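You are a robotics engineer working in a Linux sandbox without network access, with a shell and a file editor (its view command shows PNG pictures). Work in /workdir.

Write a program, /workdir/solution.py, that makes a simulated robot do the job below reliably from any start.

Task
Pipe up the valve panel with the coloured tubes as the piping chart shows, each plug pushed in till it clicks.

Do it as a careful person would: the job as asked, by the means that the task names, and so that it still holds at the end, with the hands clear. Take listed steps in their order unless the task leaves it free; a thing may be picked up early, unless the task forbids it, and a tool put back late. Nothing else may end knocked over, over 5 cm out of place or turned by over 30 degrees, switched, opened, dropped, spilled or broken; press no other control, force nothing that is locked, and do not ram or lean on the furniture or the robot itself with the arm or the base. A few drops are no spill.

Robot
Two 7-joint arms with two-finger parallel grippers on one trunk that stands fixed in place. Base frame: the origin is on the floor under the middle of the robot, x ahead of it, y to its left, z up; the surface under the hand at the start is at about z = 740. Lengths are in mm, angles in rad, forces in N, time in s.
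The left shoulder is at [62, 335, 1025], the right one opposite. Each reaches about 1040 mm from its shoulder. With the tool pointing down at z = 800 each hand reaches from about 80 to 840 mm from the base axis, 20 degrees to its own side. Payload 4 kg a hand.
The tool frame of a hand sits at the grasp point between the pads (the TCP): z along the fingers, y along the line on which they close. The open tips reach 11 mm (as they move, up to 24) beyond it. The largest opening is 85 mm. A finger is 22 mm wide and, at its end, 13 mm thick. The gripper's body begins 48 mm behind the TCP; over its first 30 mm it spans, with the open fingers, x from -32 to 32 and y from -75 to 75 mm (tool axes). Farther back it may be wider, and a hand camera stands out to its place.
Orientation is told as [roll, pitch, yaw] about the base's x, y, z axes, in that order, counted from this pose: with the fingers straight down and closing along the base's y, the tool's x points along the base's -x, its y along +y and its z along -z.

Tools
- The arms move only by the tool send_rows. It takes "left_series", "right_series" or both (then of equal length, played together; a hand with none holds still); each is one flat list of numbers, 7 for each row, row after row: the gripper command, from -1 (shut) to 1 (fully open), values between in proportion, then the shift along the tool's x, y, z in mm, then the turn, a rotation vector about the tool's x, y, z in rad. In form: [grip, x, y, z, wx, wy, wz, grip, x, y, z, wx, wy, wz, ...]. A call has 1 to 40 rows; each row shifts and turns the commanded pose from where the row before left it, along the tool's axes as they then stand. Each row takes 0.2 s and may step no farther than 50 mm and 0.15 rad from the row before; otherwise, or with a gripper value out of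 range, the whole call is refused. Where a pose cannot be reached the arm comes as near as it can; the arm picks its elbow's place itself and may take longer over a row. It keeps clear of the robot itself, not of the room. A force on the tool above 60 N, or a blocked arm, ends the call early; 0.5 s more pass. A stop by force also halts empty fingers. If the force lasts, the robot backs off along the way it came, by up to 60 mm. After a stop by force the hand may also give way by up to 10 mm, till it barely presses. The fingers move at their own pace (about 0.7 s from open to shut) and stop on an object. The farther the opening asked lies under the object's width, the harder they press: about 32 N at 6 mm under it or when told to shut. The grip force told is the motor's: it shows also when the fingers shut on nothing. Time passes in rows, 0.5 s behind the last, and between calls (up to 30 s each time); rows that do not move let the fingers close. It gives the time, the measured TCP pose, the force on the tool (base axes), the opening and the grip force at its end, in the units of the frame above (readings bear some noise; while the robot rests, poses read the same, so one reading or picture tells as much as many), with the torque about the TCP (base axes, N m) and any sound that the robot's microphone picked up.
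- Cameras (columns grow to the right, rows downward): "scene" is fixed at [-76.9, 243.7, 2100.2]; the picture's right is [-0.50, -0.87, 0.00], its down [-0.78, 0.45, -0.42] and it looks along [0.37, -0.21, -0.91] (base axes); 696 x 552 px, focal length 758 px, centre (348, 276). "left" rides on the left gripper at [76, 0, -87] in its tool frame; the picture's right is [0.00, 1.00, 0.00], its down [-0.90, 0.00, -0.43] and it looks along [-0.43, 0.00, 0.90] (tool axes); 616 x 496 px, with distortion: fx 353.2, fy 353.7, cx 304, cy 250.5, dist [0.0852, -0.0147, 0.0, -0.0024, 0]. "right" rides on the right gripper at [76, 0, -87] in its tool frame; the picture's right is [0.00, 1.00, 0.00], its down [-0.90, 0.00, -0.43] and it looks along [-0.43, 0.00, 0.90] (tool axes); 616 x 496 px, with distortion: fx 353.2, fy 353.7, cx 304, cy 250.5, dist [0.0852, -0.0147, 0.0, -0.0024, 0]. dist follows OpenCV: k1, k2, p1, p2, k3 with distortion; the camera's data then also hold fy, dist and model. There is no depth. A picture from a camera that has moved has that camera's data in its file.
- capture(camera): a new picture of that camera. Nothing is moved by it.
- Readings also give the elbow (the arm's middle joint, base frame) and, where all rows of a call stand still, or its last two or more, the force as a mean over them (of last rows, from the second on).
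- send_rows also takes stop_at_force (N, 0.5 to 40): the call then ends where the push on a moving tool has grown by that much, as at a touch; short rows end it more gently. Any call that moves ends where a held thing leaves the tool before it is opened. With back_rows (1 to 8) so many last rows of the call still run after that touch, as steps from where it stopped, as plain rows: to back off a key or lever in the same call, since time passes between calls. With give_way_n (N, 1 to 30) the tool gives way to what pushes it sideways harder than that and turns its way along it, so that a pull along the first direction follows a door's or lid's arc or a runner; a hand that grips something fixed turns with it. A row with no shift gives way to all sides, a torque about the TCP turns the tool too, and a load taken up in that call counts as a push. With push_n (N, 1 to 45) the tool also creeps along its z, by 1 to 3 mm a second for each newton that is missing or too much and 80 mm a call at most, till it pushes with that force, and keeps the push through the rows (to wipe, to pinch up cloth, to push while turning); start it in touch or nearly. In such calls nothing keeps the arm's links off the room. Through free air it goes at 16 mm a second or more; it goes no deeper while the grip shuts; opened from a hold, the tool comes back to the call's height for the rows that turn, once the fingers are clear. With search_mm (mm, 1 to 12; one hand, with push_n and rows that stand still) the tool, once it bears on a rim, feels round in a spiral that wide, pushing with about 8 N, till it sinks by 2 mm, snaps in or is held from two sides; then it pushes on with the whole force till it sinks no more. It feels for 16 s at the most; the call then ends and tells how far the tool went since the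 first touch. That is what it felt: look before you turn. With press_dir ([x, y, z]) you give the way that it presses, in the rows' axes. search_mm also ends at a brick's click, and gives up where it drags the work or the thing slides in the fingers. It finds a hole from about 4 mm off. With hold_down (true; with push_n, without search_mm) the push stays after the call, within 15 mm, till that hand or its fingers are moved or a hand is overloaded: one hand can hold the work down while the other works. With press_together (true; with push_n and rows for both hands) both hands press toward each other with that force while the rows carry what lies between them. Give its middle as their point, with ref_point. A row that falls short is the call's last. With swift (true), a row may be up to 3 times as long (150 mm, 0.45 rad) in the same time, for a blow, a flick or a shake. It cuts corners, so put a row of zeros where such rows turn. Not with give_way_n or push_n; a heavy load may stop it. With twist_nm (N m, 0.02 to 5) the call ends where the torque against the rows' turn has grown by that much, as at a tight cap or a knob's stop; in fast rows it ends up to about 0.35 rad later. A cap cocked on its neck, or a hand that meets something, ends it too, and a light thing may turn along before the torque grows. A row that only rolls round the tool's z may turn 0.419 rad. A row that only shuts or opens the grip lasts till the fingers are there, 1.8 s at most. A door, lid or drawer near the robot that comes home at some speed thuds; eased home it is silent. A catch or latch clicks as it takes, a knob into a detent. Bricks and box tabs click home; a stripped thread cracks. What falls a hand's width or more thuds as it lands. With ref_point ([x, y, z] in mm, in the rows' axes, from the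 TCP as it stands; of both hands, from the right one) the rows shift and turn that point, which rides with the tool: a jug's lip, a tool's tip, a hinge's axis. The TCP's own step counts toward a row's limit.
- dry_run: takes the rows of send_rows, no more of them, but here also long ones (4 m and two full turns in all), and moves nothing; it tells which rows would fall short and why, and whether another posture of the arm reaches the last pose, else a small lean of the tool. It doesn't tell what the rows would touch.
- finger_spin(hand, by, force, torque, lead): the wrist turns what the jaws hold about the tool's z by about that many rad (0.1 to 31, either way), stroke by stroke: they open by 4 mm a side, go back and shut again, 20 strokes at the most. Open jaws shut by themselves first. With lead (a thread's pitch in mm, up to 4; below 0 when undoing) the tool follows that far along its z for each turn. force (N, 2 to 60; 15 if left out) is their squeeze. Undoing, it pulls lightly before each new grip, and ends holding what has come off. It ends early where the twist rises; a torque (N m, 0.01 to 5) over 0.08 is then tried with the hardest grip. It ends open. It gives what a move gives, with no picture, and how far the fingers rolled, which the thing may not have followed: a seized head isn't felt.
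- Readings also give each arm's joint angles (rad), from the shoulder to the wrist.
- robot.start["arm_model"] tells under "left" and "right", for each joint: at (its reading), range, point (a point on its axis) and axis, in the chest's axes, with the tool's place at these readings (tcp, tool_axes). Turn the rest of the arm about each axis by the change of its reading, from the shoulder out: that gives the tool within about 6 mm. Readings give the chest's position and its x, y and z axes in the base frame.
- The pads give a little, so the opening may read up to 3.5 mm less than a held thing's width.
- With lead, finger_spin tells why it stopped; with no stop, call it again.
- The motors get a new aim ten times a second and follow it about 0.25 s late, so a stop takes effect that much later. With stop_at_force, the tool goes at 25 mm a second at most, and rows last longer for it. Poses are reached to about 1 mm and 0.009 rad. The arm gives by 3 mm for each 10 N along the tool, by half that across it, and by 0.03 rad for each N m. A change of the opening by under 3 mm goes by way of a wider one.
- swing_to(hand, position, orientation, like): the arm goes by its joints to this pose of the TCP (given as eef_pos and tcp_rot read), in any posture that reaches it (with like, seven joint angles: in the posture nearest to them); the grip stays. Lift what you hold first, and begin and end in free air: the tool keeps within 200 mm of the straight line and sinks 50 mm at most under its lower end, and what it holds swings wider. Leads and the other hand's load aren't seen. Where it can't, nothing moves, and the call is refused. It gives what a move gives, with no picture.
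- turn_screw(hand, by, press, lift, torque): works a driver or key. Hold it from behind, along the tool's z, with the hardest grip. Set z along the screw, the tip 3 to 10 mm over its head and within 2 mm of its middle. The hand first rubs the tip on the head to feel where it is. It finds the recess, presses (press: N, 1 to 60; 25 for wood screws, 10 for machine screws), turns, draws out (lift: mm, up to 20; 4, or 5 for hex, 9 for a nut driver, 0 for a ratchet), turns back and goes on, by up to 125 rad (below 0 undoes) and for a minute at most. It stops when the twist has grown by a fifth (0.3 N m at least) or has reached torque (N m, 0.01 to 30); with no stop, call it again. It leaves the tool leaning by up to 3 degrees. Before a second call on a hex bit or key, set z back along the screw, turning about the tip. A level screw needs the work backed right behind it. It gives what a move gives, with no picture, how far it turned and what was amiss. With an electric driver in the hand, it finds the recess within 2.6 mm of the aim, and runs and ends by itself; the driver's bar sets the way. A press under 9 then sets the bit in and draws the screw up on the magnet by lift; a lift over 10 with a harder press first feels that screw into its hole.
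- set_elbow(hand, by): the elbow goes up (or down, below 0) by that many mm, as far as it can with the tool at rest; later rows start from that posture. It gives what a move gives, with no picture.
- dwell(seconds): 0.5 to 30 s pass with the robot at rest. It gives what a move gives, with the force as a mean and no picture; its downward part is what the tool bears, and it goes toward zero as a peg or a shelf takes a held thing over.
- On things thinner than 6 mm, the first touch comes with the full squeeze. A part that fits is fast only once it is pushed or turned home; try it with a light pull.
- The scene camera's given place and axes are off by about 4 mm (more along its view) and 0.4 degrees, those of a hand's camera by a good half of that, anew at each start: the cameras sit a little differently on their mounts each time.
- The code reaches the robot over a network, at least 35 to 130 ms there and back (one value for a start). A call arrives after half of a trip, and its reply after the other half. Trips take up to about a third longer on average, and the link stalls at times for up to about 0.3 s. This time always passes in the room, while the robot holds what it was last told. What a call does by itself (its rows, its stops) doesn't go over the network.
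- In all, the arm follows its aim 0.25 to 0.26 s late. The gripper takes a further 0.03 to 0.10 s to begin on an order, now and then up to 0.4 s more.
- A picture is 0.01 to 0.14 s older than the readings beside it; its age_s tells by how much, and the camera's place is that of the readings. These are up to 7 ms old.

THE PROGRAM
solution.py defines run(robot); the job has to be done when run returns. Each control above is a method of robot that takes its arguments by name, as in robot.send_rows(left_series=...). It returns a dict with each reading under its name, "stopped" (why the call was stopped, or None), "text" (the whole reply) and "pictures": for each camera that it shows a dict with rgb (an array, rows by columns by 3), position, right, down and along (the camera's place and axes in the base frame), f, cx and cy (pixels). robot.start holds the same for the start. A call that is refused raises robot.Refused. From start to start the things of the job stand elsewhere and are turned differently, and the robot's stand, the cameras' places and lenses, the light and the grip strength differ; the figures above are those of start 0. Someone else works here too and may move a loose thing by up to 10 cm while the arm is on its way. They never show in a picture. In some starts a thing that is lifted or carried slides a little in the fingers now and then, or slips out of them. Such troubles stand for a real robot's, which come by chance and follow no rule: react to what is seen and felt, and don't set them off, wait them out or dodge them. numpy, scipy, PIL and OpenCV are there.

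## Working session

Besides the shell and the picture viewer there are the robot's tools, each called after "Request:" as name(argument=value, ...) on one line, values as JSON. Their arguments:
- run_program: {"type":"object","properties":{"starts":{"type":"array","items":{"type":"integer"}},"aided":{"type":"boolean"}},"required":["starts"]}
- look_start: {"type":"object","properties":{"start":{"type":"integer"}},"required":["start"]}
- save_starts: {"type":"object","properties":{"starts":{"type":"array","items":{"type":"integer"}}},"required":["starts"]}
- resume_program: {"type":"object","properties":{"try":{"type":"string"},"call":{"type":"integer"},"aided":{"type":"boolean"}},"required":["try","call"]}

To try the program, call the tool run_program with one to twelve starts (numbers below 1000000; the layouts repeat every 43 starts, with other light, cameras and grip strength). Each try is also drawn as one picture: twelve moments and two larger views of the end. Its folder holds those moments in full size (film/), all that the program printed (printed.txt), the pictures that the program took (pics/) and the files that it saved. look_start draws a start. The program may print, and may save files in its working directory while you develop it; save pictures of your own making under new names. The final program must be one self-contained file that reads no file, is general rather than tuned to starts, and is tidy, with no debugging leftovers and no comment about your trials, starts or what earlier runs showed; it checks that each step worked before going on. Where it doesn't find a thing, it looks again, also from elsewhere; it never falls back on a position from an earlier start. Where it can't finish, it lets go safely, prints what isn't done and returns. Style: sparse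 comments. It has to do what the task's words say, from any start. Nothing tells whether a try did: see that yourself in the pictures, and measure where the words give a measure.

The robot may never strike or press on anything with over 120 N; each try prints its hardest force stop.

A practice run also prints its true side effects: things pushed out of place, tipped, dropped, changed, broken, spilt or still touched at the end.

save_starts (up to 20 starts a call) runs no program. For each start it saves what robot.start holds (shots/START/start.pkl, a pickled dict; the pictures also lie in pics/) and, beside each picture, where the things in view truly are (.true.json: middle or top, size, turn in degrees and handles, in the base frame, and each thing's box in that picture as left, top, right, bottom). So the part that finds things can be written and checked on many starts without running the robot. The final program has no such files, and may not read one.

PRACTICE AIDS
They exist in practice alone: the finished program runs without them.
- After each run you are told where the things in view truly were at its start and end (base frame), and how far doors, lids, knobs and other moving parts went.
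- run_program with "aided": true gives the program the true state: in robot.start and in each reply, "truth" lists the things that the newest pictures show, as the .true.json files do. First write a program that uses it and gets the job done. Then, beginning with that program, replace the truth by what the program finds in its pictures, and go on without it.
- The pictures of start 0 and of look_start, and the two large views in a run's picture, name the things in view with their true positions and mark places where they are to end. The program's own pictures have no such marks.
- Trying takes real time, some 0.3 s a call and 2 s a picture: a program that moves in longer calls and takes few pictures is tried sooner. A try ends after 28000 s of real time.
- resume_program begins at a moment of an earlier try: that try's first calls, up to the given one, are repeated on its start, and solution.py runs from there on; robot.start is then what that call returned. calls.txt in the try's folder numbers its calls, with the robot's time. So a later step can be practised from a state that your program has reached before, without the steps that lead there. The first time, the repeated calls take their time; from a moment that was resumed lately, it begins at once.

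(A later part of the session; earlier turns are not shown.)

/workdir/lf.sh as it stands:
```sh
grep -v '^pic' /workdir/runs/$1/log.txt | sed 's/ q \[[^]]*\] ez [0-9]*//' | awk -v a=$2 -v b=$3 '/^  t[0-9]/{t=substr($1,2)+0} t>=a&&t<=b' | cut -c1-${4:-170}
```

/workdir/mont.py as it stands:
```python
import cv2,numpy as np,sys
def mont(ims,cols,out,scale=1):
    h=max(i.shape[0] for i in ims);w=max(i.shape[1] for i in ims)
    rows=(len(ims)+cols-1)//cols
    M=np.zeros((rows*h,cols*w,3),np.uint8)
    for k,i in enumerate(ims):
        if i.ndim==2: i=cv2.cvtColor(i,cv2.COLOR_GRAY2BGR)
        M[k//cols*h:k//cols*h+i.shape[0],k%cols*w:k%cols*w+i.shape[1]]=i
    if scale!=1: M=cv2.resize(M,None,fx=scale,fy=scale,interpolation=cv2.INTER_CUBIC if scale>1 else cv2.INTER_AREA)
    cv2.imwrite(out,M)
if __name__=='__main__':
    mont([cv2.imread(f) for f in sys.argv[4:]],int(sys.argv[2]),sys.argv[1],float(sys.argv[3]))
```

Request:
run_program(starts=[268,261,263,272,284,278])

```text
start 268: the program ran to its end; ended at 1082 s after 900 calls; force stops 0; side effects: none; picture: runs/052_start268/film.png
truly, at the start (base frame, mm): yellow tube middle [321.0, -78.0, 743.0]; yellow plug middle [337.0, 65.0, 746.0], turned -92.0 degrees; yellow plug middle [305.0, -221.0, 746.0], turned -134.0 degrees; yellow tube middle [280.0, 112.0, 743.0]; yellow plug middle [278.0, 256.0, 746.0], turned -107.0 degrees; yellow plug middle [282.0, -31.0, 746.0], turned -120.0 degrees; blue tube middle [332.0, 23.0, 743.0]; blue plug middle [316.0, 166.0, 746.0], turned -117.0 degrees; blue plug middle [348.0, -119.0, 746.0], turned -67.0 degrees; blue tube middle [366.0, 126.0, 743.0]; blue plug middle [370.0, 270.0, 746.0], turned -131.0 degrees; blue plug middle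 [362.0, -17.0, 746.0], turned -69.0 degrees; red tube middle [463.0, -89.0, 743.0]; red plug middle [444.0, 53.0, 746.0], turned -94.0 degrees; red plug middle [481.0, -232.0, 746.0], turned -114.0 degrees; red tube middle [428.0, 95.0, 743.0]
truly, at the end (base frame, mm): yellow tube middle [574.0, 131.0, 836.0]; yellow plug middle [599.0, 191.0, 793.0], turned -111.0 degrees; yellow plug middle [507.0, 134.0, 793.0], turned -60.0 degrees; yellow tube middle [553.0, 130.0, 818.0]; yellow plug middle [599.0, 135.0, 793.0], turned -80.0 degrees; yellow plug middle [506.0, 190.0, 793.0], turned -88.0 degrees; blue tube middle [573.0, 18.0, 833.0]; blue plug middle [600.0, 80.0, 793.0], turned -80.0 degrees; blue plug middle [508.0, 22.0, 793.0], turned -95.0 degrees; blue tube middle [553.0, 18.0, 820.0]; blue plug middle [600.0, 23.0, 793.0], turned -80.0 degrees; blue plug middle [508.0, 78.0, 793.0], turned -91.0 degrees; red tube middle [564.0, -71.0, 831.0]; red plug middle [509.0, -34.0, 793.0], turned 79.0 degrees; red plug middle [601.0, -33.0, 793.0], turned 101.0 degrees; red tube middle [564.0, -126.0, 822.0]
red tube, attempt 1: the right hand has no plug
yellow tube, attempt 1: the left hand has no plug
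all six tubes have clicked in at both ends

start 261: the program ran to its end; ended at 1019 s after 845 calls; force stops 0; side effects: none; picture: runs/052_start261/film.png
truly, at the start (base frame, mm): yellow tube middle [304.0, -8.0, 743.0]; yellow plug middle [307.0, 135.0, 746.0], turned -109.0 degrees; yellow plug middle [300.0, -152.0, 746.0], turned -122.0 degrees; yellow tube middle [346.0, 163.0, 743.0]; yellow plug middle [347.0, 307.0, 746.0], turned 63.0 degrees; yellow plug middle [337.0, 20.0, 746.0], turned -175.0 degrees; blue tube middle [377.0, -67.0, 743.0]; blue plug middle [387.0, 76.0, 746.0], turned -133.0 degrees; blue plug middle [368.0, -210.0, 746.0], turned -71.0 degrees; blue tube middle [354.0, 39.0, 743.0]; blue plug middle [372.0, 182.0, 746.0], turned -130.0 degrees; blue plug middle [336.0, -103.0, 746.0], turned -95.0 degrees; red tube middle [464.0, -88.0, 743.0]; red plug middle [429.0, 51.0, 746.0], turned -88.0 degrees; red plug middle [499.0, -228.0, 746.0], turned -108.0 degrees; red tube middle [465.0, 96.0, 743.0]
truly, at the end (base frame, mm): yellow tube middle [588.0, 165.0, 819.0]; yellow plug middle [635.0, 170.0, 793.0], turned -80.0 degrees; yellow plug middle [542.0, 225.0, 793.0], turned -90.0 degrees; yellow tube middle [609.0, 166.0, 837.0]; yellow plug middle [543.0, 169.0, 793.0], turned 89.0 degrees; yellow plug middle [634.0, 226.0, 793.0], turned 100.0 degrees; blue tube middle [590.0, 52.0, 821.0]; blue plug middle [636.0, 58.0, 793.0], turned -78.0 degrees; blue plug middle [543.0, 113.0, 793.0], turned -92.0 degrees; blue tube middle [610.0, 54.0, 838.0]; blue plug middle [544.0, 57.0, 793.0], turned 85.0 degrees; blue plug middle [636.0, 114.0, 793.0], turned 101.0 degrees; red tube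 middle [601.0, -92.0, 830.0]; red plug middle [546.0, -55.0, 793.0], turned 75.0 degrees; red plug middle [638.0, -54.0, 793.0], turned 102.0 degrees; red tube middle [601.0, -36.0, 832.0]
red tube, attempt 1: the fingers came down on something
all six tubes have clicked in at both ends

start 263: the program ran to its end; ended at 959 s after 824 calls; force stops 0; side effects: none; picture: runs/052_start263/film.png
truly, at the start (base frame, mm): yellow tube middle [301.0, 0.0, 743.0]; yellow plug middle [308.0, 143.0, 746.0], turned -110.0 degrees; yellow plug middle [295.0, -144.0, 746.0], turned -124.0 degrees; yellow tube middle [340.0, 33.0, 743.0]; yellow plug middle [347.0, 176.0, 746.0], turned -111.0 degrees; yellow plug middle [333.0, -110.0, 746.0], turned -124.0 degrees; blue tube middle [351.0, -92.0, 743.0]; blue plug middle [364.0, 51.0, 746.0], turned -134.0 degrees; blue plug middle [338.0, -235.0, 746.0], turned -72.0 degrees; blue tube middle [417.0, -31.0, 743.0]; blue plug middle [442.0, 110.0, 746.0], turned -139.0 degrees; blue plug middle [392.0, -173.0, 746.0], turned -77.0 degrees; red tube middle [409.0, -151.0, 743.0]; red plug middle [436.0, -11.0, 746.0], turned -113.0 degrees; red plug middle [381.0, -292.0, 746.0], turned -133.0 degrees; red tube middle [477.0, -2.0, 743.0]
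truly, at the end (base frame, mm): yellow tube middle [614.0, 51.0, 832.0]; yellow plug middle [636.0, 112.0, 793.0], turned -77.0 degrees; yellow plug middle [547.0, 52.0, 793.0], turned -93.0 degrees; yellow tube middle [593.0, 50.0, 818.0]; yellow plug middle [639.0, 56.0, 793.0], turned -77.0 degrees; yellow plug middle [544.0, 108.0, 793.0], turned -89.0 degrees; blue tube middle [617.0, -62.0, 836.0]; blue plug middle [552.0, -60.0, 793.0], turned 78.0 degrees; blue plug middle [642.0, 0.0, 793.0], turned 103.0 degrees; blue tube middle [597.0, -64.0, 822.0]; blue plug middle [549.0, -4.0, 793.0], turned 82.0 degrees; blue plug middle [644.0, -56.0, 793.0], turned 102.0 degrees; red tube middle [613.0, -208.0, 831.0]; red plug middle [557.0, -172.0, 793.0], turned 73.0 degrees; red plug middle [650.0, -167.0, 793.0], turned 104.0 degrees; red tube middle [611.0, -151.0, 827.0]
all six tubes have clicked in at both ends

start 272: the program ran to its end; ended at 936 s after 804 calls; force stops 0; side effects: none; picture: runs/052_start272/film.png
truly, at the start (base frame, mm): yellow tube middle [342.0, 7.0, 743.0]; yellow plug middle [343.0, 151.0, 746.0], turned -108.0 degrees; yellow plug middle [340.0, -136.0, 746.0], turned -121.0 degrees; yellow tube middle [374.0, 125.0, 743.0]; yellow plug middle [356.0, 267.0, 746.0], turned -98.0 degrees; yellow plug middle [391.0, -18.0, 746.0], turned -179.0 degrees; blue tube middle [400.0, -71.0, 743.0]; blue plug middle [407.0, 73.0, 746.0], turned -152.0 degrees; blue plug middle [392.0, -214.0, 746.0], turned -9.0 degrees; blue tube middle [444.0, 37.0, 743.0]; blue plug middle [442.0, 181.0, 746.0], turned -129.0 degrees; blue plug middle [445.0, -106.0, 746.0], turned -67.0 degrees; red tube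 middle [517.0, -67.0, 743.0]; red plug middle [489.0, 74.0, 746.0], turned 81.0 degrees; red plug middle [545.0, -208.0, 746.0], turned 141.0 degrees; red tube middle [502.0, 77.0, 743.0]
truly, at the end (base frame, mm): yellow tube middle [672.0, 122.0, 833.0]; yellow plug middle [702.0, 180.0, 793.0], turned -84.0 degrees; yellow plug middle [606.0, 131.0, 793.0], turned -99.0 degrees; yellow tube middle [652.0, 123.0, 820.0]; yellow plug middle [698.0, 124.0, 793.0], turned -85.0 degrees; yellow plug middle [610.0, 187.0, 793.0], turned -95.0 degrees; blue tube middle [663.0, 10.0, 837.0]; blue plug middle [598.0, 19.0, 793.0], turned 75.0 degrees; blue plug middle [694.0, 69.0, 793.0], turned 96.0 degrees; blue tube middle [643.0, 12.0, 819.0]; blue plug middle [690.0, 13.0, 793.0], turned -77.0 degrees; blue plug middle [602.0, 75.0, 793.0], turned -102.0 degrees; red tube middle [646.0, -78.0, 828.0]; red plug middle [686.0, -43.0, 793.0], turned -83.0 degrees; red plug middle [594.0, -37.0, 793.0], turned -108.0 degrees; red tube middle [642.0, -134.0, 825.0]
all six tubes have clicked in at both ends

start 284: the program ran to its end; ended at 989 s after 813 calls; force stops 0; side effects: none; picture: runs/052_start284/film.png
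truly, at the start (base frame, mm): yellow tube middle [248.0, -71.0, 743.0]; yellow plug middle [248.0, 72.0, 746.0], turned -108.0 degrees; yellow plug middle [249.0, -215.0, 746.0], turned -121.0 degrees; yellow tube middle [304.0, 39.0, 743.0]; yellow plug middle [316.0, 182.0, 746.0], turned -112.0 degrees; yellow plug middle [292.0, -104.0, 746.0], turned -126.0 degrees; blue tube middle [373.0, -180.0, 743.0]; blue plug middle [347.0, -40.0, 746.0], turned 10.0 degrees; blue plug middle [416.0, -316.0, 746.0], turned -72.0 degrees; blue tube middle [316.0, -76.0, 743.0]; blue plug middle [331.0, 67.0, 746.0], turned -95.0 degrees; blue plug middle [305.0, -219.0, 746.0], turned -57.0 degrees; red tube middle [424.0, -199.0, 743.0]; red plug middle [387.0, -60.0, 746.0], turned -87.0 degrees; red plug middle [460.0, -338.0, 746.0], turned -107.0 degrees; red tube middle [377.0, -84.0, 744.0]
truly, at the end (base frame, mm): yellow tube middle [571.0, 48.0, 833.0]; yellow plug middle [601.0, 106.0, 793.0], turned -84.0 degrees; yellow plug middle [505.0, 57.0, 793.0], turned -97.0 degrees; yellow tube middle [550.0, 49.0, 819.0]; yellow plug middle [597.0, 50.0, 793.0], turned -85.0 degrees; yellow plug middle [510.0, 113.0, 793.0], turned -96.0 degrees; blue tube middle [561.0, -64.0, 834.0]; blue plug middle [496.0, -55.0, 793.0], turned 74.0 degrees; blue plug middle [593.0, -6.0, 793.0], turned 96.0 degrees; blue tube middle [540.0, -63.0, 820.0]; blue plug middle [501.0, 1.0, 793.0], turned 78.0 degrees; blue plug middle [588.0, -62.0, 793.0], turned 95.0 degrees; red tube middle [543.0, -152.0, 825.0]; red plug middle [584.0, -118.0, 793.0], turned -84.0 degrees; red plug middle [492.0, -110.0, 793.0], turned -113.0 degrees; red tube middle [538.0, -208.0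, 825.0]
all six tubes have clicked in at both ends

start 278: the program ran to its end; ended at 1312 s after 1175 calls; force stops 0; side effects: none; picture: runs/052_start278/film.png
truly, at the start (base frame, mm): yellow tube middle [295.0, -47.0, 743.0]; yellow plug middle [294.0, 96.0, 746.0], turned -107.0 degrees; yellow plug middle [296.0, -191.0, 746.0], turned -120.0 degrees; yellow tube middle [351.0, 54.0, 743.0]; yellow plug middle [359.0, 197.0, 746.0], turned -111.0 degrees; yellow plug middle [342.0, -89.0, 746.0], turned -124.0 degrees; blue tube middle [384.0, -29.0, 743.0]; blue plug middle [373.0, 114.0, 746.0], turned -125.0 degrees; blue plug middle [395.0, -172.0, 746.0], turned -63.0 degrees; blue tube middle [429.0, 83.0, 743.0]; blue plug middle [439.0, 226.0, 746.0], turned -133.0 degrees; blue plug middle [419.0, -60.0, 746.0], turned -71.0 degrees; red tube middle [437.0, -92.0, 743.0]; red plug middle [446.0, 51.0, 746.0], turned -109.0 degrees; red plug middle [427.0, -235.0, 746.0], turned -149.0 degrees; red tube middle [465.0, -29.0, 743.0]
truly, at the end (base frame, mm): yellow tube middle [608.0, 49.0, 828.0]; yellow plug middle [630.0, 109.0, 793.0], turned -67.0 degrees; yellow plug middle [540.0, 50.0, 793.0], turned -94.0 degrees; yellow tube middle [585.0, 47.0, 820.0]; yellow plug middle [632.0, 53.0, 793.0], turned -78.0 degrees; yellow plug middle [538.0, 106.0, 793.0], turned -90.0 degrees; blue tube middle [612.0, -46.0, 802.0]; blue plug middle [543.0, -61.0, 793.0], turned -139.0 degrees; blue plug middle [633.0, -3.0, 793.0], turned -139.0 degrees; blue tube middle [589.0, -65.0, 820.0]; blue plug middle [635.0, -59.0, 793.0], turned -78.0 degrees; blue plug middle [541.0, -5.0, 793.0], turned -99.0 degrees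; red tube middle [602.0, -210.0, 829.0]; red plug middle [546.0, -173.0, 793.0], turned 71.0 degrees; red plug middle [639.0, -171.0, 793.0], turned 104.0 degrees; red tube middle [601.0, -154.0, 827.0]
blue tube, attempt 1: the right hand has no plug
blue tube, attempt 2: the plug does not click in
yellow tube, attempt 1: the right hand has no plug
all six tubes have clicked in at both ends
```

```bash
cd /workdir; cat ev.sh; sh ev.sh 052_start268 052_start261 052_start263 052_start272 052_start284 052_start278 | cut -c1-220
```

```text
for r in "$@"; do echo "## $r"; grep -E '^(===|SETBACK|STOP|SOUND|TURN|GRASP|INSERT [a-z]* \[\]|pinch|SWING)' /workdir/runs/$r/log.txt | cut -c1-${W:-130} | sed 's/=== TUBE/T/' | awk '/^TURN/{k=$3" "$5" "$7; if(k!=last){if(o)print ""; printf "TURN tilt %s az %s yaw %s:",$3,$5,$7}; printf " %s=%s",$8,$9; last=k; o=1; next} {last=""} /^GRASP tilt [0-9] twist 0/{next} /^T /{printf "%s%s", (o?"":"| "), $0 " | "; o=1; next} {if(o)print ""; o=0; print}'; echo; done
## 052_start268
| T 6 red t84 | 
STOP t147 stopped in row 11 (right hand): the held thing left the tool; the commanded pose is now the measured one
SETBACK t147 the right hand has no plug [14.8, 0.0]
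GRASP tilt 14 twist 17 off 1 clear 19 up -0.53
| T 5 red t262 | 
pinch sweep [444.51, 52.56, 746.5] 96 0.27 [-54.7, -5.75, 0.0]
pinch sweep [481.48, -231.37, 746.5] 280 -0.19 [-73.86, -13.02, -0.0]
| T 3 blue t475 | T 4 blue t613 | T 1 yellow t755 | 
STOP t783 stopped in row 15 (left hand): the held thing left the tool; the commanded pose is now the measured one
SOUND t783 heard: thud
SETBACK t783 the left hand has no plug [0.2, 24.0]
SWING unwind left [-0.649, 0.372, -0.19, 1.593, -0.675, 1.48, -1.114]
| T 2 yellow t938 | 
## 052_start261
| T 6 red t82 | T 5 red t218 | 
SETBACK t251 the fingers came down on something [19.6, 24.2]
pinch sweep [460.6, -46.69, 746.5] 268 0.0 [-54.97, 1.92, -0.0]
| T 3 blue t444 | T 4 blue t587 | T 1 yellow t730 | T 2 yellow t869 | 
## 052_start263
| T 6 red t82 | T 5 red t221 | 
pinch sweep [483.71, 142.19, 746.5] 88 0.27 [-54.97, 1.92, 0.0]
| T 3 blue t395 | T 4 blue t536 | T 1 yellow t676 | T 2 yellow t814 | 
SOUND DRIFT [0.43, 3.04, 0.0] [-1.16, 3.99, 0.0]
SOUND DRIFT [-1.86, -3.32, 0.0] [0.97, -3.89, 0.0]
SWING unwind left [-0.656, 0.374, -0.199, 1.592, -0.674, 1.48, -1.115]

## 052_start272
| T 6 red t83 | T 5 red t217 | 
pinch left [496.04, 35.38, 746.5] 2.4 shift [-10.97, 159.94, 0.0]
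| T 3 blue t396 | T 4 blue t529 | T 1 yellow t664 | T 2 yellow t795 | 
## 052_start284
| T 6 red t84 | T 5 red t221 | 
pinch right [396.36, -98.61, 746.5] 2.5 shift [-32.45, 198.36, 0.0]
| T 3 blue t418 | T 4 blue t568 | T 1 yellow t716 | T 2 yellow t846 | 
## 052_start278
| T 6 red t82 | T 5 red t222 | 
pinch sweep [452.64, 113.82, 746.5] 96 -0.0 [-54.7, -5.75, 0.0]
| T 3 blue t399 | 
STOP t468 stopped in row 10 (right hand): the held thing left the tool; the commanded pose is now the measured one
SETBACK t468 the right hand has no plug [13.6, 0.0]
TURN tilt 26 az -140 yaw -90: -75=1.2 -50=9.5 -25=9.5 0=0.5 25=0.9
GRASP tilt 18 twist 18 off 1 clear 17 up -0.55
INSERT left []
INSERT left []
INSERT left []
INSERT left []
INSERT left []
INSERT left []
INSERT left []
INSERT left []
SETBACK t680 the plug does not click in [12.9, 12.8]
SWING unwind right [-0.463, 0.058, -0.335, 1.785, 0.143, 0.883, 2.857]
| T 4 blue t840 | 
TURN tilt 54 az 86 yaw -80: -75=2.0 -50=1.8 -25=1.5 0=1.0 25=9.5
TURN tilt 54 az 88 yaw -80: -75=2.0 -50=1.8 -25=1.5 0=1.0 25=9.5
GRASP tilt 54 twist 57 off 0 clear 8 up -0.58
| T 1 yellow t990 | T 2 yellow t1122 | 
SETBACK t1186 the right hand has no plug [14.7, 2.9]
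GRASP tilt 6 twist 7 off 1 clear 19 up -0.63
SWING unwind left [-0.66, 0.37, -0.201, 1.597, -0.675, 1.475, -1.108]
```

View /workdir/runs/052_start278/film.png

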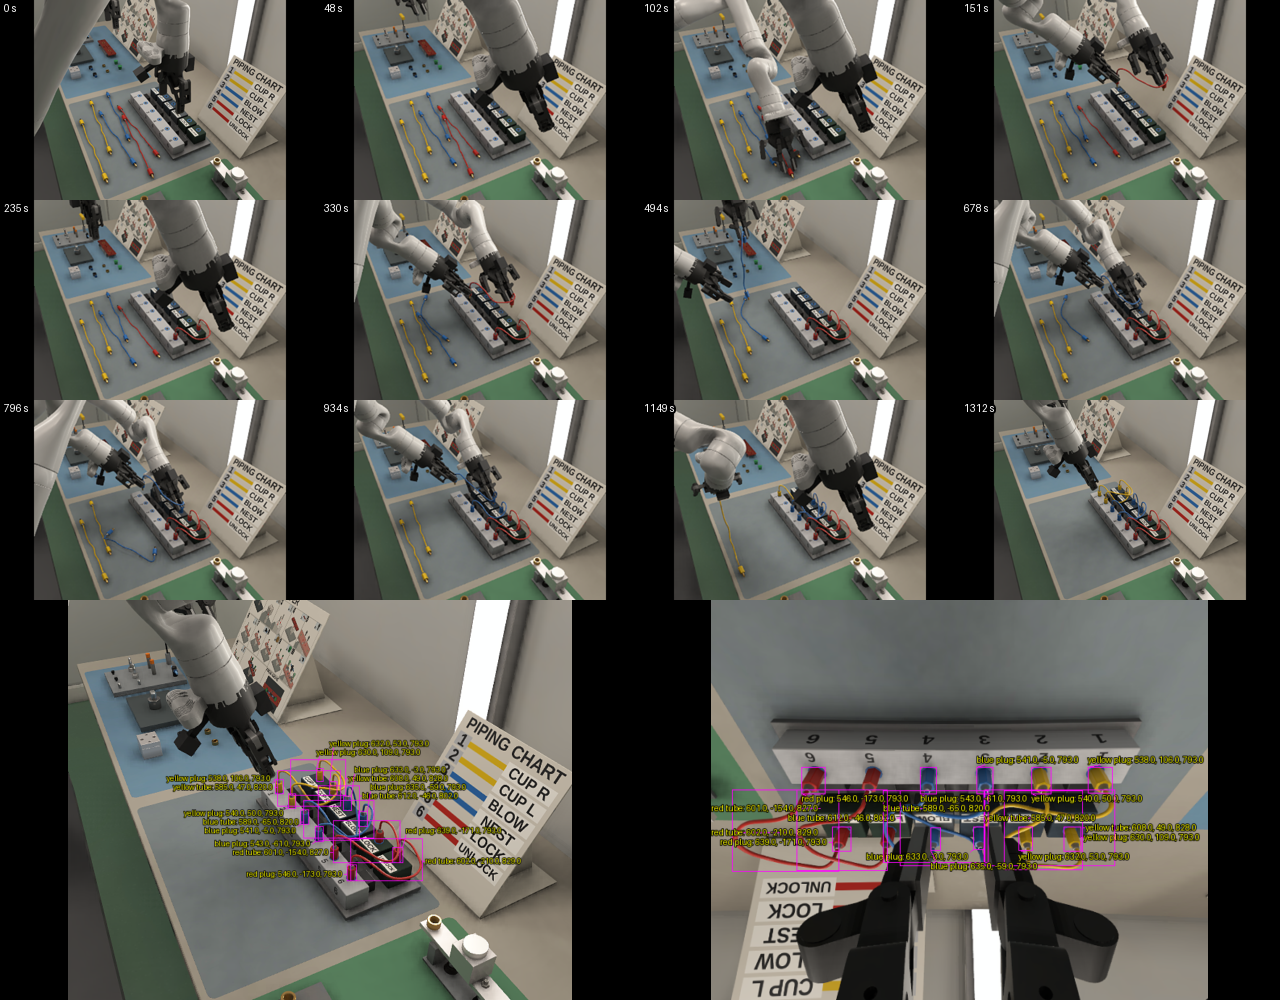

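```bash
cd /workdir && sh lf.sh 052_start278 470 620 200 | cut -c1-200 | head -120
```

```text
  t471.4 r [470.0, 35.7, 1020.6] [-17, 45] F [-0.8, -0.2, -1.1] o 24.2
  t475.7 r [498.5, -422.3, 1082.7] [-20, 25] F [0.0, 0.7, 0.5] o 24.2
  t478.0 l [632.8, -40.4, 1063.6] [-78, 45] F [0.2, 1.1, -0.6] o 13.2
  t482.1 l [428.5, 139.6, 1061.1] [-88, 33] F [0.4, -0.4, -0.5] o 13.2
  t486.9 r [327.4, 86.5, 919.6] [-13, 45] F [-0.4, 1.0, 0.2] o 85.1
  t488.5 l [428.4, 139.2, 1060.9] [-88, 33] F [-0.15, 0.12, -0.22] o 13.2
hanging [408.4, 94.49, 834.67] tilt 26 [0.46, 0.83] [0.0, 0.39] 
TURN tilt 26 az -140 yaw -90 -75 1.2
TURN tilt 26 az -140 yaw -90 -50 9.5
TURN tilt 26 az -140 yaw -90 -25 9.5
TURN tilt 26 az -140 yaw -90 0 0.5
TURN tilt 26 az -140 yaw -90 25 0.9
  t494.2 r [333.1, 49.4, 903.3] [-13, 45] F [0.3, 0.4, -0.5] o 85.1
  t495.3 l [428.4, 139.2, 1060.9] [-88, 33] F [0.33, -0.16, -0.22] o 13.2
hanging [403.0, 92.85, 840.12] tilt 18 [0.68, 0.87] [0.0, 0.71] 
  t499.6 l [428.4, 139.2, 1060.9] [-88, 33] F [-0.31, -0.12, -0.3] o 13.2
hanging [402.95, 92.87, 840.23] tilt 18 [0.68, 0.87] [0.0, 0.72] 
  t503.9 r [335.5, 115.2, 864.1] [-15, 56] F [0.6, 0.1, 0.0] o 44.3
  t505.0 l [428.3, 139.2, 1060.9] [-88, 33] F [0.1, 0.05, -0.2] o 13.2
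hanging [403.75, 93.06, 839.92] tilt 18 [0.65, 0.88, 0.78] [0.0, 0.73, 0.79] 
GRASP tilt 18 twist 18 off 1 clear 17 up -0.55
  t512.5 r [388.0, 103.8, 856.4] [-15, 56] F [0.1, -0.6, -0.1] o 44.3
  t513.6 r [387.9, 103.9, 856.7] [-14, 56] F [0.31, 0.2, 0.28] o 13.1
  t516.3 l [493.9, 60.6, 989.3] [-78, 45] F [0.5, 0.0, -0.3] o 13.2
  t516.3 r [364.9, 96.5, 995.2] [-9, 45] F [-1.6, 0.0, -0.8] o 13.1
  t519.2 l [630.1, -43.2, 989.2] [-78, 45] F [-1.2, 0.3, 0.0] o 13.2
  t519.2 r [503.6, 25.6, 985.9] [-17, 45] F [-0.4, -0.4, 0.4] o 13.1
  t521.7 l [631.9, -36.9, 885.4] [-78, 45] F [0.1, 0.1, -0.2] o 13.2
  t521.7 r [499.9, 25.7, 913.2] [-17, 45] F [0.0, 0.4, -0.5] o 13.1
  t522.8 l [632.1, -37.0, 885.9] [-78, 45] F [-0.04, 0.07, -0.07] o 13.2
  t525.1 l [631.4, -42.4, 840.4] [-78, 45] F [0.6, -0.1, -0.3] o 13.2
  t526.3 l [631.5, -42.5, 840.5] [-78, 45] F [-0.08, -0.16, 0.17] o 13.2
gauge tip [0.25, 0.44, 15.06] grip [0.08, 0.24, 27.03] turn 8 [[-0.3, -1.7, 1], [-2.6, 1.3, 1], -0.3] [0.72, 0.83, 0.0, 0.77] 
  t529.3 l [630.1, -37.4, 833.0] [-78, 53] F [0.2, -0.1, -0.3] o 13.2
  t530.4 l [630.2, -37.7, 833.4] [-78, 53] F [-0.04, 0.15, -0.54] o 13.2
gauge tip [-0.24, -0.58, 10.1] grip [-0.14, -0.07, 27.89] turn 4 [[-1.0, 3.1, 1], [-2.6, 1.3, 1], -0.8] [0.67, 0.74, 0.0, 0.69] 
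  t532.4 l [630.0, -38.0, 832.7] [-78, 53] F [-0.2, 0.6, 1.4] o 13.2
  t534.2 l [629.9, -36.0, 823.1] [-78, 53] F [0.04, -0.35, 0.03] o 13.2
   tip [0, 0, -0.1]
  t535.6 l [630.9, -36.4, 821.4] [-78, 53] F [1.89, -0.9, 1.16] o 13.2
   tip [0, 0, -1.7]
  t537.0 l [629.5, -35.7, 819.6] [-79, 53] F [-0.38, 0.47, 3.12] o 13.2
   tip [0, 0, -3.5]
  t538.3 l [630.2, -36.9, 820.0] [-78, 53] F [-0.08, 0.54, 4.88] o 13.2
   tip [0, 0, -3.0]
  t539.7 l [630.1, -37.2, 816.7] [-78, 53] F [-0.35, 1.49, 6.4] o 13.2
   tip [0, 0, -6.3]
  t541.1 l [630.0, -37.0, 816.6] [-78, 54] F [-0.84, 0.95, 8.88] o 13.2
   tip [0, 0, -6.3]
  t542.5 l [630.0, -36.9, 816.4] [-78, 54] F [-1.18, 1.41, 11.64] o 13.2
   tip [0, 0, -6.5]
  t543.9 l [630.7, -37.2, 815.8] [-79, 54] F [-1.91, 2.03, 13.76] o 13.2
   tip [0, 0, -7.0]
  t545.2 l [630.5, -37.0, 815.4] [-79, 54] F [0.23, 0.19, 15.44] o 13.2
   tip [0, 0, -7.3]
  t546.6 l [630.7, -35.9, 815.0] [-79, 55] F [-0.63, -0.19, 17.48] o 13.2
   tip [0, 0, -7.6]
  t548.0 l [630.6, -35.9, 814.6] [-79, 55] F [0.04, -0.45, 19.88] o 13.2
   tip [0, 0, -7.9]
INSERT left []
  t549.2 l [630.7, -36.3, 815.2] [-78, 54] F [2.87, -3.81, 4.63] o 13.2
  t550.4 l [630.9, -36.5, 815.4] [-78, 53] F [0.74, -0.56, 3.66] o 13.2
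  t551.9 l [628.6, -36.2, 840.8] [-79, 53] F [-0.3, 0.5, -0.7] o 13.2
  t552.8 l [630.8, -36.5, 834.7] [-78, 53] F [-0.1, -0.8, -0.3] o 13.2
  t553.8 l [630.7, -36.6, 834.6] [-78, 53] F [-0.12, -0.14, -0.21] o 13.2
gauge tip [0.73, 0.17, 12.0] grip [-0.73, 0.47, 27.72] turn 4 [[0.2, -0.4, 1], [-2.5, 1.3, 1], -0.5] [0.76, 0.78, 0.0, 0.71] 
  t555.6 l [629.9, -37.6, 831.7] [-78, 53] F [0.1, -0.1, 0.0] o 13.2
  t557.3 l [629.5, -37.6, 822.0] [-78, 53] F [0.26, 0.04, -0.07] o 13.2
   tip [0, 0, -0.6]
  t558.7 l [630.1, -36.8, 820.0] [-78, 53] F [-1.85, 1.35, 1.3] o 13.2
   tip [0, 0, -2.6]
  t560.1 l [630.4, -36.8, 819.1] [-78, 53] F [-0.37, -1.35, 2.99] o 13.2
   tip [0, 0, -3.3]
  t561.5 l [630.5, -37.2, 819.1] [-78, 53] F [-1.93, 0.42, 4.66] o 13.2
   tip [0, 0, -3.4]
  t562.9 l [630.4, -37.1, 818.6] [-78, 54] F [-1.2, 0.09, 5.88] o 13.2
   tip [0, 0, -3.8]
  t564.2 l [629.3, -37.7, 816.1] [-78, 54] F [0.59, -1.2, 6.84] o 13.2
   tip [0, 0, -6.3]
  t565.6 l [629.4, -37.6, 815.9] [-78, 54] F [-2.73, 2.39, 11.84] o 13.2
   tip [0, 0, -6.4]
  t567.0 l [629.2, -37.5, 815.6] [-78, 54] F [-0.46, 1.16, 13.14] o 13.2
   tip [0, 0, -6.6]
  t568.4 l [628.9, -36.8, 816.4] [-78, 54] F [0.19, -0.18, 15.06] o 13.2
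   tip [0, 0, -5.7]
  t569.8 l [629.9, -35.9, 815.3] [-78, 54] F [-1.89, 2.68, 18.3] o 13.2
   tip [0, 0, -6.8]
  t571.1 l [629.7, -35.8, 814.9] [-78, 55] F [0.23, 0.3, 19.66] o 13.2
   tip [0, 0, -7.1]
INSERT left []
  t572.3 l [629.9, -36.3, 815.3] [-78, 53] F [5.83, -4.87, 2.48] o 13.2
  t573.5 l [630.1, -37.4, 815.4] [-78, 53] F [0.92, -1.45, 2.69] o 13.2
  t575.1 l [628.6, -35.5, 837.3] [-78, 53] F [-0.4, 0.6, 0.9] o 13.2
  t576.0 l [629.2, -38.0, 834.2] [-78, 53] F [0.3, 0.7, 1.0] o 13.2
  t577.0 l [629.2, -37.9, 834.2] [-78, 53] F [-0.08, 0.2, -0.01] o 13.2
gauge tip [0.0, -1.24, 12.75] grip [-1.53, 0.94, 27.13] turn 5 [[-0.1, -4.1, 1], [-2.5, 1.3, 1], -0.4] [0.77, 0.83, 0.0, 0.71] 
  t579.6 l [631.1, -37.1, 831.2] [-78, 53] F [0.8, 0.4, -0.2] o 13.2
  t581.4 l [631.2, -40.0, 822.7] [-78, 53] F [0.07, -0.28, 0.02] o 13.2
   tip [0, 0, 1.0]
  t582.8 l [631.9, -38.7, 822.6] [-78, 53] F [-0.91, 0.48, 2.55] o 13.2
   tip [0, 0, 1.0]
  t584.2 l [631.9, -38.6, 822.5] [-78, 53] F [-0.45, 0.6, 4.69] o 13.2
   tip [0, 0, 1.0]
  t585.6 l [632.0, -38.5, 822.4] [-78, 53] F [-1.11, 0.57, 7.2] o 13.2
   tip [0, 0, 0.9]
  t587.0 l [632.1, -38.3, 822.2] [-78, 54] F [-1.1, 0.94, 10.24] o 13.2
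   tip [0, 0, 0.9]
INSERT left []
  t588.1 l [629.7, -37.7, 821.4] [-78, 53] F [2.09, 0.52, -0.15] o 13.2
  t589.7 l [629.7, -38.8, 847.0] [-78, 53] F [-0.2, 0.3, -0.4] o 13.2
  t590.6 l [629.0, -37.5, 835.3] [-78, 53] F [0.1, 0.4, -1.2] o 13.2
  t591.6 l [628.8, -37.8, 835.5] [-78, 53] F [-0.01, 0.02, 0.03] o 13.2
gauge tip [-1.47, 0.01, 11.22] grip [1.14, 0.26, 27.92] turn 10 [[-0.4, -0.4, 1], [-2.6, 1.4, 1], -0.5] [0.7, 0.81, 0.0, 0.74] 
  t594.1 l [629.7, -36.8, 831.5] [-78, 53] F [0.0, 0.9, -0.4] o 13.2
  t595.9 l [629.2, -33.4, 822.9] [-78, 53] F [0.09, 0.17, 1.41] o 13.2
   tip [0, 0, -1.2]
  t597.2 l [629.0, -33.3, 822.8] [-78, 53] F [0.61, 0.31, 4.88] o 13.2
   tip [0, 0, -1.3]
  t598.6 l [629.2, -33.3, 822.7] [-78, 53] F [-1.46, 1.46, 7.21] o 13.2
   tip [0, 0, -1.3]
```

```bash
cd /workdir && cat show.py; grep -n -E "plugs|pinch|touch|SETBACK|close" runs/052_start268/log.txt | sed -n 1,30p | cut -c1-200; echo; grep -n -E "plugs|pinch|touch|SETBACK|close" runs/052_start261/log.txt | sed -n 1,24p | cut -c1-200
```

```text
import pickle,sys,glob,cv2
from mont import mont
d=sys.argv[1]; ims=[]
for a in sys.argv[4:]:
    fs=sorted(glob.glob(f'runs/{d}/c{int(a):03d}_*.pkl' if a.isdigit() else f'runs/{d}/c*_{a}.pkl'))
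    for f in fs:
        im=list(pickle.load(open(f,'rb'))['pictures'].values())[0]['rgb'][...,::-1].copy()
        cv2.putText(im,f.split('/')[-1][:-4],(4,16),0,.55,(0,255,255),1); ims.append(im)
mont(ims,int(sys.argv[2]),'v/a.png',float(sys.argv[3]))
46:plugs [0.0, 0.2, 411, 240, 96] [0.0, 0.2, 481, -232, 280] [inf, 1.5, 444, -47, 276] [inf, 1.2, 445, 54, 96]
50:close [412.14, 236.59, 746.5] 96.75 [0.95, 0.79] cost 0.0 
53:touch -0.01
84:SETBACK t147 the right hand has no plug [14.8, 0.0]
193:plugs [inf, 0.0, 445, 54, 96] [inf, 0.0, 481, -232, 276]
200:plugs [inf, 0.0, 480, -233, 280] [inf, 0.0, 445, 53, 96]
206:touch -2.16
208:pinch sweep [444.51, 52.56, 746.5] 96 0.27 [-54.7, -5.75, 0.0]
218:plugs [0.0, 0.0, 390, 39, 120] [inf, 0.0, 481, -231, 280]
225:touch -1.43
227:pinch sweep [481.48, -231.37, 746.5] 280 -0.19 [-73.86, -13.02, -0.0]
237:plugs [0.0, 0.0, 405, -242, 260] [0.0, 0.0, 392, 40, 112]
241:close [404.3, -241.37, 746.5] -99.22 [0.95, 0.83] cost 0.0 
244:touch 0.09
353:plugs [0.0, 0.0, 370, 272, 88] [0.0, 1.7, 317, 167, 96] [0.08, 0.0, 363, -17, 268] [0.05, 1.3, 347, -120, 280]
357:close [369.56, 269.89, 746.5] 88.66 [0.92, 0.76] cost 0.0 
360:touch -0.91
470:plugs [0.0, 1.7, 316, 169, 96] [0.04, 1.3, 347, -119, 280]
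474:close [316.54, 166.08, 746.5] 96.78 [0.92, 0.76] cost 0.0 
477:touch -0.41
597:plugs [0.0, 0.0, 340, 79, 88] [0.0, 0.0, 277, 258, 92] [0.0, 0.0, 308, -207, 256] [0.0, 0.0, 280, -30, 272]
601:close [341.26, 78.43, 746.5] 90.32 [0.96, 0.83] cost 0.0 
604:touch 0.09
610:SETBACK t783 the left hand has no plug [0.2, 24.0]
627:plugs [0.0, 0.0, 279, 259, 92] [0.0, 0.0, 312, -197, 260] [0.0, 0.0, 282, -29, 268] [0.03, 0.0, 344, 89, 84]
631:close [278.66, 257.27, 746.5] 91.17 [0.96, 0.85] cost 0.0 
634:touch 0.29
748:plugs [0.0, 0.0, 344, 89, 84] [0.0, 0.0, 310, -198, 260]
752:close [345.41, 87.84, 746.5] 84.67 [0.95, 0.83] cost 0.0 
755:touch 0.29

46:plugs [0.0, 0.3, 501, -228, 288] [0.0, 1.1, 430, 51, 104] [inf, 0.0, 470, 241, 88] [inf, 0.0, 461, -48, 268]
50:close [501.33, -228.17, 746.5] -75.83 [0.95, 0.85] cost 0.0 
53:touch 0.09
161:plugs [inf, 0.0, 462, -49, 268] [inf, 0.0, 470, 241, 88]
168:plugs [inf, 0.0, 462, -49, 268] [inf, 0.0, 469, 239, 88]
174:touch 15.1
176:touch 15.0
178:touch 15.0
179:SETBACK t251 the fingers came down on something [19.6, 24.2]
194:plugs [inf, 0.0, 461, -50, 268] [inf, 0.0, 470, 240, 88]
201:plugs [inf, 0.0, 461, -47, 268] [inf, 0.0, 469, 238, 88]
207:touch 0.9
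209:pinch sweep [460.6, -46.69, 746.5] 268 0.0 [-54.97, 1.92, -0.0]
219:plugs [0.0, 0.0, 406, -39, 248] [inf, 0.0, 469, 238, 88]
223:close [405.54, -38.96, 746.5] -111.4 [0.96, 0.79] cost 0.0 
226:touch 0.39
337:plugs [0.0, 0.0, 387, 77, 80] [0.0, 0.0, 368, -212, 268] [0.0, 0.3, 335, -104, 264] [0.2, 1.9, 372, 183, 76]
341:close [387.76, 76.44, 746.5] 81.66 [0.92, 0.73] cost 0.0 
344:touch -0.91
459:plugs [0.0, 0.4, 336, -104, 264] [0.19, 1.9, 373, 182, 76]
463:close [337.22, -105.07, 746.5] -97.1 [0.92, 0.78] cost 0.0 
466:touch -0.41
582:plugs [0.01, 0.0, 308, 135, 88] [0.0, 0.0, 301, -153, 268] [0.01, 0.0, 348, 307, 92] [0.0, 0.0, 337, 19, 268]
586:close [307.84, 135.89, 746.5] 88.67 [0.96, 0.86] cost 0.0 
```

```bash
cd /workdir && ls runs/052_start278/c*_g.pkl | xargs -n1 basename | tr '\n' ' '; echo; sh lf.sh 052_start278 598 700 200 | grep -E "gauge|INSERT|tip|SETB" | cut -c1-170 | awk '/tip \[0, 0/{printf "%s ", $4; next}{print "\n" $0}'; sed -n 160,210p runs/052_start261/log.txt | cut -c1-160
```

```text
c022_left_g.pkl c023_right_g.pkl c025_right_g.pkl c026_left_g.pkl c027_right_g.pkl c028_left_g.pkl c047_left_g.pkl c048_right_g.pkl c049_left_g.pkl c050_right_g.pkl c052_right_g.pkl c053_left_g.pkl c054_right_g.pkl c055_left_g.pkl c076_left_g.pkl c077_right_g.pkl c078_left_g.pkl c079_right_g.pkl c080_left_g.pkl c081_right_g.pkl c082_left_g.pkl c083_right_g.pkl c084_left_g.pkl c085_right_g.pkl c086_left_g.pkl c087_right_g.pkl c088_left_g.pkl c089_right_g.pkl c090_left_g.pkl c091_right_g.pkl c092_left_g.pkl c093_right_g.pkl c094_left_g.pkl c095_right_g.pkl c096_left_g.pkl c097_right_g.pkl c110_left_g.pkl c111_right_g.pkl c113_right_g.pkl c114_left_g.pkl c115_right_g.pkl c116_left_g.pkl c133_left_g.pkl c134_right_g.pkl c135_left_g.pkl c136_right_g.pkl c138_right_g.pkl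 c139_left_g.pkl c152_left_g.pkl c153_right_g.pkl c155_right_g.pkl c156_left_g.pkl c157_right_g.pkl c158_left_g.pkl c181_left_g.pkl c182_right_g.pkl c184_right_g.pkl c185_left_g.pkl c186_right_g.pkl c187_left_g.pkl 
-1.3] -1.3] 
INSERT left []

gauge tip [0.52, -2.13, 15.43] grip [0.72, 1.82, 27.58] turn 8 [[-0.6, 0.3, 1], [-2.7, 1.4, 1], -0.4] [0.75, 0.79, 0.0, 0.76] 

gauge tip [0.83, -0.14, 9.95] grip [-0.12, 0.27, 28.34] turn 3 [[-0.5, -2.2, 1], [-2.6, 1.4, 1], -1.0] [0.74, 0.77, 0.0, 0.66] 
-1.1] -2.6] -4.0] -5.1] -7.0] -7.0] -7.1] -7.1] -8.7] -9.0] -8.9] 
INSERT left []

gauge tip [0.75, 0.73, 14.18] grip [0.13, 0.26, 27.56] turn 8 [[0.2, -2.2, 1], [-2.5, 1.3, 1], -0.1] [0.76, 0.83, 0.0, 0.76] 
0.6] -2.4] -3.8] -4.2] -5.7] -5.7] -5.9] -7.7] -8.2] -7.8] 
INSERT left []

gauge tip [0.78, -0.98, 13.84] grip [0.84, -0.64, 26.64] turn 9 [[-0.3, -1.7, 1], [-2.5, 1.3, 1], 0.7] [0.69, 0.81, 0.0, 0.72] 
-0.6] -0.7] -0.7] -0.7] 
INSERT left []

gauge tip [2.39, 1.62, 12.31] grip [-0.64, -0.93, 27.89] turn 1 [[-0.5, -0.9, 1], [-2.5, 1.4, 1], 0.4] [0.68, 0.76, 0.0, 0.69] 

gauge tip [0.51, -1.38, 8.88] grip [-0.41, -0.38, 25.61] turn 5 [[-0.3, -3.8, 1], [-2.6, 1.3, 1], 0.2] [0.76, 0.74, 0.0, 0.66] 
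2.5] 2.0] 1.9] 1.5] 1.4] 
INSERT left []

SETBACK t680 the plug does not click in [12.9, 12.8]
pic c029_left_s
plugs [inf, 0.0, 462, -49, 268] [inf, 0.0, 470, 241, 88]
  t231.9 l [393.3, 215.0, 1089.9] [-179, 0] F [0.1, -0.2, 0.8] o 23.5 q [0.3, 0.1, -0.1, 1.6, 0.0, 1.4, -0.4] ez 1439
  t233.0 l [393.3, 214.6, 1089.7] [-179, 0] F [0.11, -0.25, -0.28] o 23.5 q [0.3, 0.1, -0.1, 1.6, 0.0, 1.4, -0.4] ez 1439
pic c030_left_s
  t236.4 l [399.0, -48.1, 1090.1] [-179, 0] F [-0.6, 0.7, 0.9] o 23.5 q [0.7, 0.5, -0.2, 1.1, 0.1, 1.6, -0.9] ez 1395
  t237.5 l [399.2, -47.6, 1090.2] [-179, 0] F [0.08, 0.25, 0.18] o 23.5 q [0.7, 0.5, -0.2, 1.1, 0.1, 1.6, -0.9] ez 1403
pic c031_left_s
plugs [inf, 0.0, 462, -49, 268] [inf, 0.0, 469, 239, 88]
  t244.8 l [465.8, 190.6, 831.3] [-92, 0] F [-0.2, -1.0, -0.5] o 19.6 q [0.4, 0.6, 0.2, 1.9, -0.1, 0.7, -1.7] ez 1380
  t245.9 l [465.9, 190.4, 831.8] [-92, 0] F [0.1, -0.25, -0.28] o 19.6 q [0.4, 0.6, 0.2, 1.9, -0.1, 0.7, -1.7] ez 1377
pic c032_left_p
  t248.3 l [468.2, 233.3, 779.1] [-92, 0] F [-0.5, 0.9, 0.2] o 19.6 q [0.3, 0.7, 0.1, 1.9, -0.2, 0.6, -1.6] ez 1357
  t249.4 l [470.8, 234.3, 779.1] [-92, 0] F [-0.3, 0.1, 0.2] o 19.6 q [0.3, 0.7, 0.1, 1.9, -0.2, 0.5, -1.6] ez 1357 stopped in row 3 (left hand): the force on t
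touch 15.1
  t250.4 l [470.8, 234.3, 779.0] [-92, 0] F [-0.5, -0.5, 0.3] o 19.6 q [0.3, 0.7, 0.1, 1.9, -0.2, 0.5, -1.6] ez 1357 stopped in row 2 (left hand): the force on 
touch 15.0
  t251.4 l [470.7, 234.4, 779.0] [-92, 0] F [-0.7, 1.2, -0.6] o 19.6 q [0.3, 0.7, 0.1, 1.9, -0.2, 0.5, -1.6] ez 1357 stopped in row 2 (left hand): the force on 
touch 15.0
SETBACK t251 the fingers came down on something [19.6, 24.2]
pic c033_scene_x
  t252.6 l [470.7, 234.4, 779.0] [-92, 0] F [0.08, -0.2, 0.11] o 23.5 q [0.3, 0.7, 0.1, 1.9, -0.2, 0.5, -1.6] ez 1357
  t254.7 l [470.1, 234.9, 821.6] [-92, 0] F [0.1, 0.2, -0.1] o 23.5 q [0.4, 0.6, 0.2, 1.9, -0.1, 0.7, -1.6] ez 1377
  t255.5 r [501.0, -421.3, 1081.1] [-20, 25] F [-0.21, 0.05, -0.17] o 24.2 q [-0.2, 0.0, -0.0, 1.8, 0.1, 0.9, 2.9] ez 1446
  t257.6 r [482.4, -412.3, 1121.9] [-20, 25] F [-0.1, -0.3, -0.9] o 24.2 q [-0.2, -0.0, -0.0, 1.7, 0.1, 1.0, 2.9] ez 1444
  t261.9 l [480.9, 330.8, 1079.8] [-80, 45] F [0.2, 0.7, -0.9] o 23.5 q [-0.3, 0.4, 0.3, 1.6, -0.8, 1.6, -1.0] ez 1416
  t263.9 r [500.8, -421.7, 1081.4] [-20, 25] F [-0.4, -1.1, -0.4] o 24.2 q [-0.2, 0.0, -0.0, 1.8, 0.1, 0.9, 2.9] ez 1444
  t268.9 l [522.9, 85.6, 1082.3] [-179, -20] F [0.2, 1.0, -1.1] o 23.5 q [0.6, 0.3, -0.0, 1.4, 0.2, 1.1, -0.7] ez 1427
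  t270.0 l [522.9, 85.5, 1082.2] [-179, -20] F [0.03, 0.0, 0.13] o 23.5 q [0.6, 0.3, -0.0, 1.4, 0.2, 1.1, -0.7] ez 1427
pic c034_left_s
FOLLOW 10 10 [None, None, None, None, None, 'red', None, None, None, None, None, 'red']
  t272.7 l [396.2, 82.1, 1090.0] [-179, 0] F [0.0, 0.2, 0.5] o 23.5 q [0.6, 0.3, -0.1, 1.4, 0.0, 1.5, -0.7] ez 1433
  t273.8 l [396.2, 82.1, 1089.7] [-179, 0] F [0.17, 0.18, -0.03] o 23.5 q [0.6, 0.3, -0.1, 1.4, 0.0, 1.5, -0.7] ez 1433
pic c035_left_s
plugs [inf, 0.0, 461, -50, 268] [inf, 0.0, 470, 240, 88]
  t277.2 l [395.6, 211.3, 1089.8] [-180, 0] F [0.4, 0.2, 0.5] o 23.5 q [0.4, 0.1, 0.0, 1.6, 0.0, 1.4, -0.3] ez 1443
  t278.3 l [395.7, 210.9, 1089.6] [-180, 0] F [0.05, -0.03, -0.19] o 23.5 q [0.4, 0.1, 0.0, 1.6, 0.0, 1.4, -0.3] ez 1443
pic c036_left_s
  t281.7 l [398.1, -45.5, 1089.1] [-179, 0] F [0.0, -0.7, -0.3] o 23.5 q [0.8, 0.5, -0.1, 1.1, 0.1, 1.6, -0.9] ez 1399
  t282.8 l [398.1, -45.1, 1089.4] [-179, 0] F [-0.13, -0.07, 0.02] o 23.5 q [0.8, 0.5, -0.1, 1.1, 0.1, 1.6, -0.9] ez 1401
pic c037_left_s
plugs [inf, 0.0, 461, -47, 268] [inf, 0.0, 469, 238, 88]
  t290.3 l [459.5, 4.5, 833.7] [-272, 0] F [-0.2, -0.4, -0.6] o 19.4 q [0.4, 0.8, -0.4, 1.5, 0.3, 0.9, 0.6] ez 1329
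  t291.4 l [462.1, 4.9, 833.4] [-272, 0] F [-0.07, -0.22, -0.09] o 19.4 q [0.4, 0.8, -0.4, 1.5, 0.3, 0.9, 0.6] ez 1329
pic c038_left_p
  t293.8 l [459.2, -46.4, 780.0] [-272, 0] F [0.4, 0.7, -0.5] o 19.4 q [0.6, 0.9, -0.4, 1.4, 0.4, 0.9, 0.6] ez 1290
  t295.7 l [458.9, -46.1, 764.9] [-272, 0] F [-0.8, -0.7, -0.3] o 19.4 q [0.6, 0.9, -0.4, 1.4, 0.4, 0.8, 0.6] ez 1280 stopped in row 6 (left hand): the force on
touch 0.9
  t296.5 l [459.9, -45.0, 765.1] [-272, 0] F [0.6, -0.7, 0.0] o 19.4 q [0.6, 0.9, -0.4, 1.4, 0.4, 0.8, 0.6] ez 1279
pinch sweep [460.6, -46.69, 746.5] 268 0.0 [-54.97, 1.92, -0.0]
  t299.4 l [404.9, -43.8, 766.9] [-272, 0] F [0.1, 1.0, 0.5] o 19.4 q [0.6, 0.8, -0.3, 1.6, 0.4, 0.8, 0.5] ez 1304
```

```bash
cd /workdir && ls runs/052_start261/c*_[pwx].pkl | xargs -n1 basename | tr '\n' ' '; python3 show.py 052_start261 3 0.7 w x; cp v/a.png v/b.png
```

```text
c013_left_p.pkl c032_left_p.pkl c033_scene_x.pkl c038_left_p.pkl c039_left_w.pkl c042_left_p.pkl c059_left_p.pkl c078_left_p.pkl c097_left_p.pkl c116_left_p.pkl 
```

```bash
cd /workdir && python3 show.py 052_start261 2 1.0 32 33 38 39; cp v/a.png v/b.png; python3 show.py 052_start278 3 0.9 76 77 78 79 80 81
```

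```text
(no output)
```

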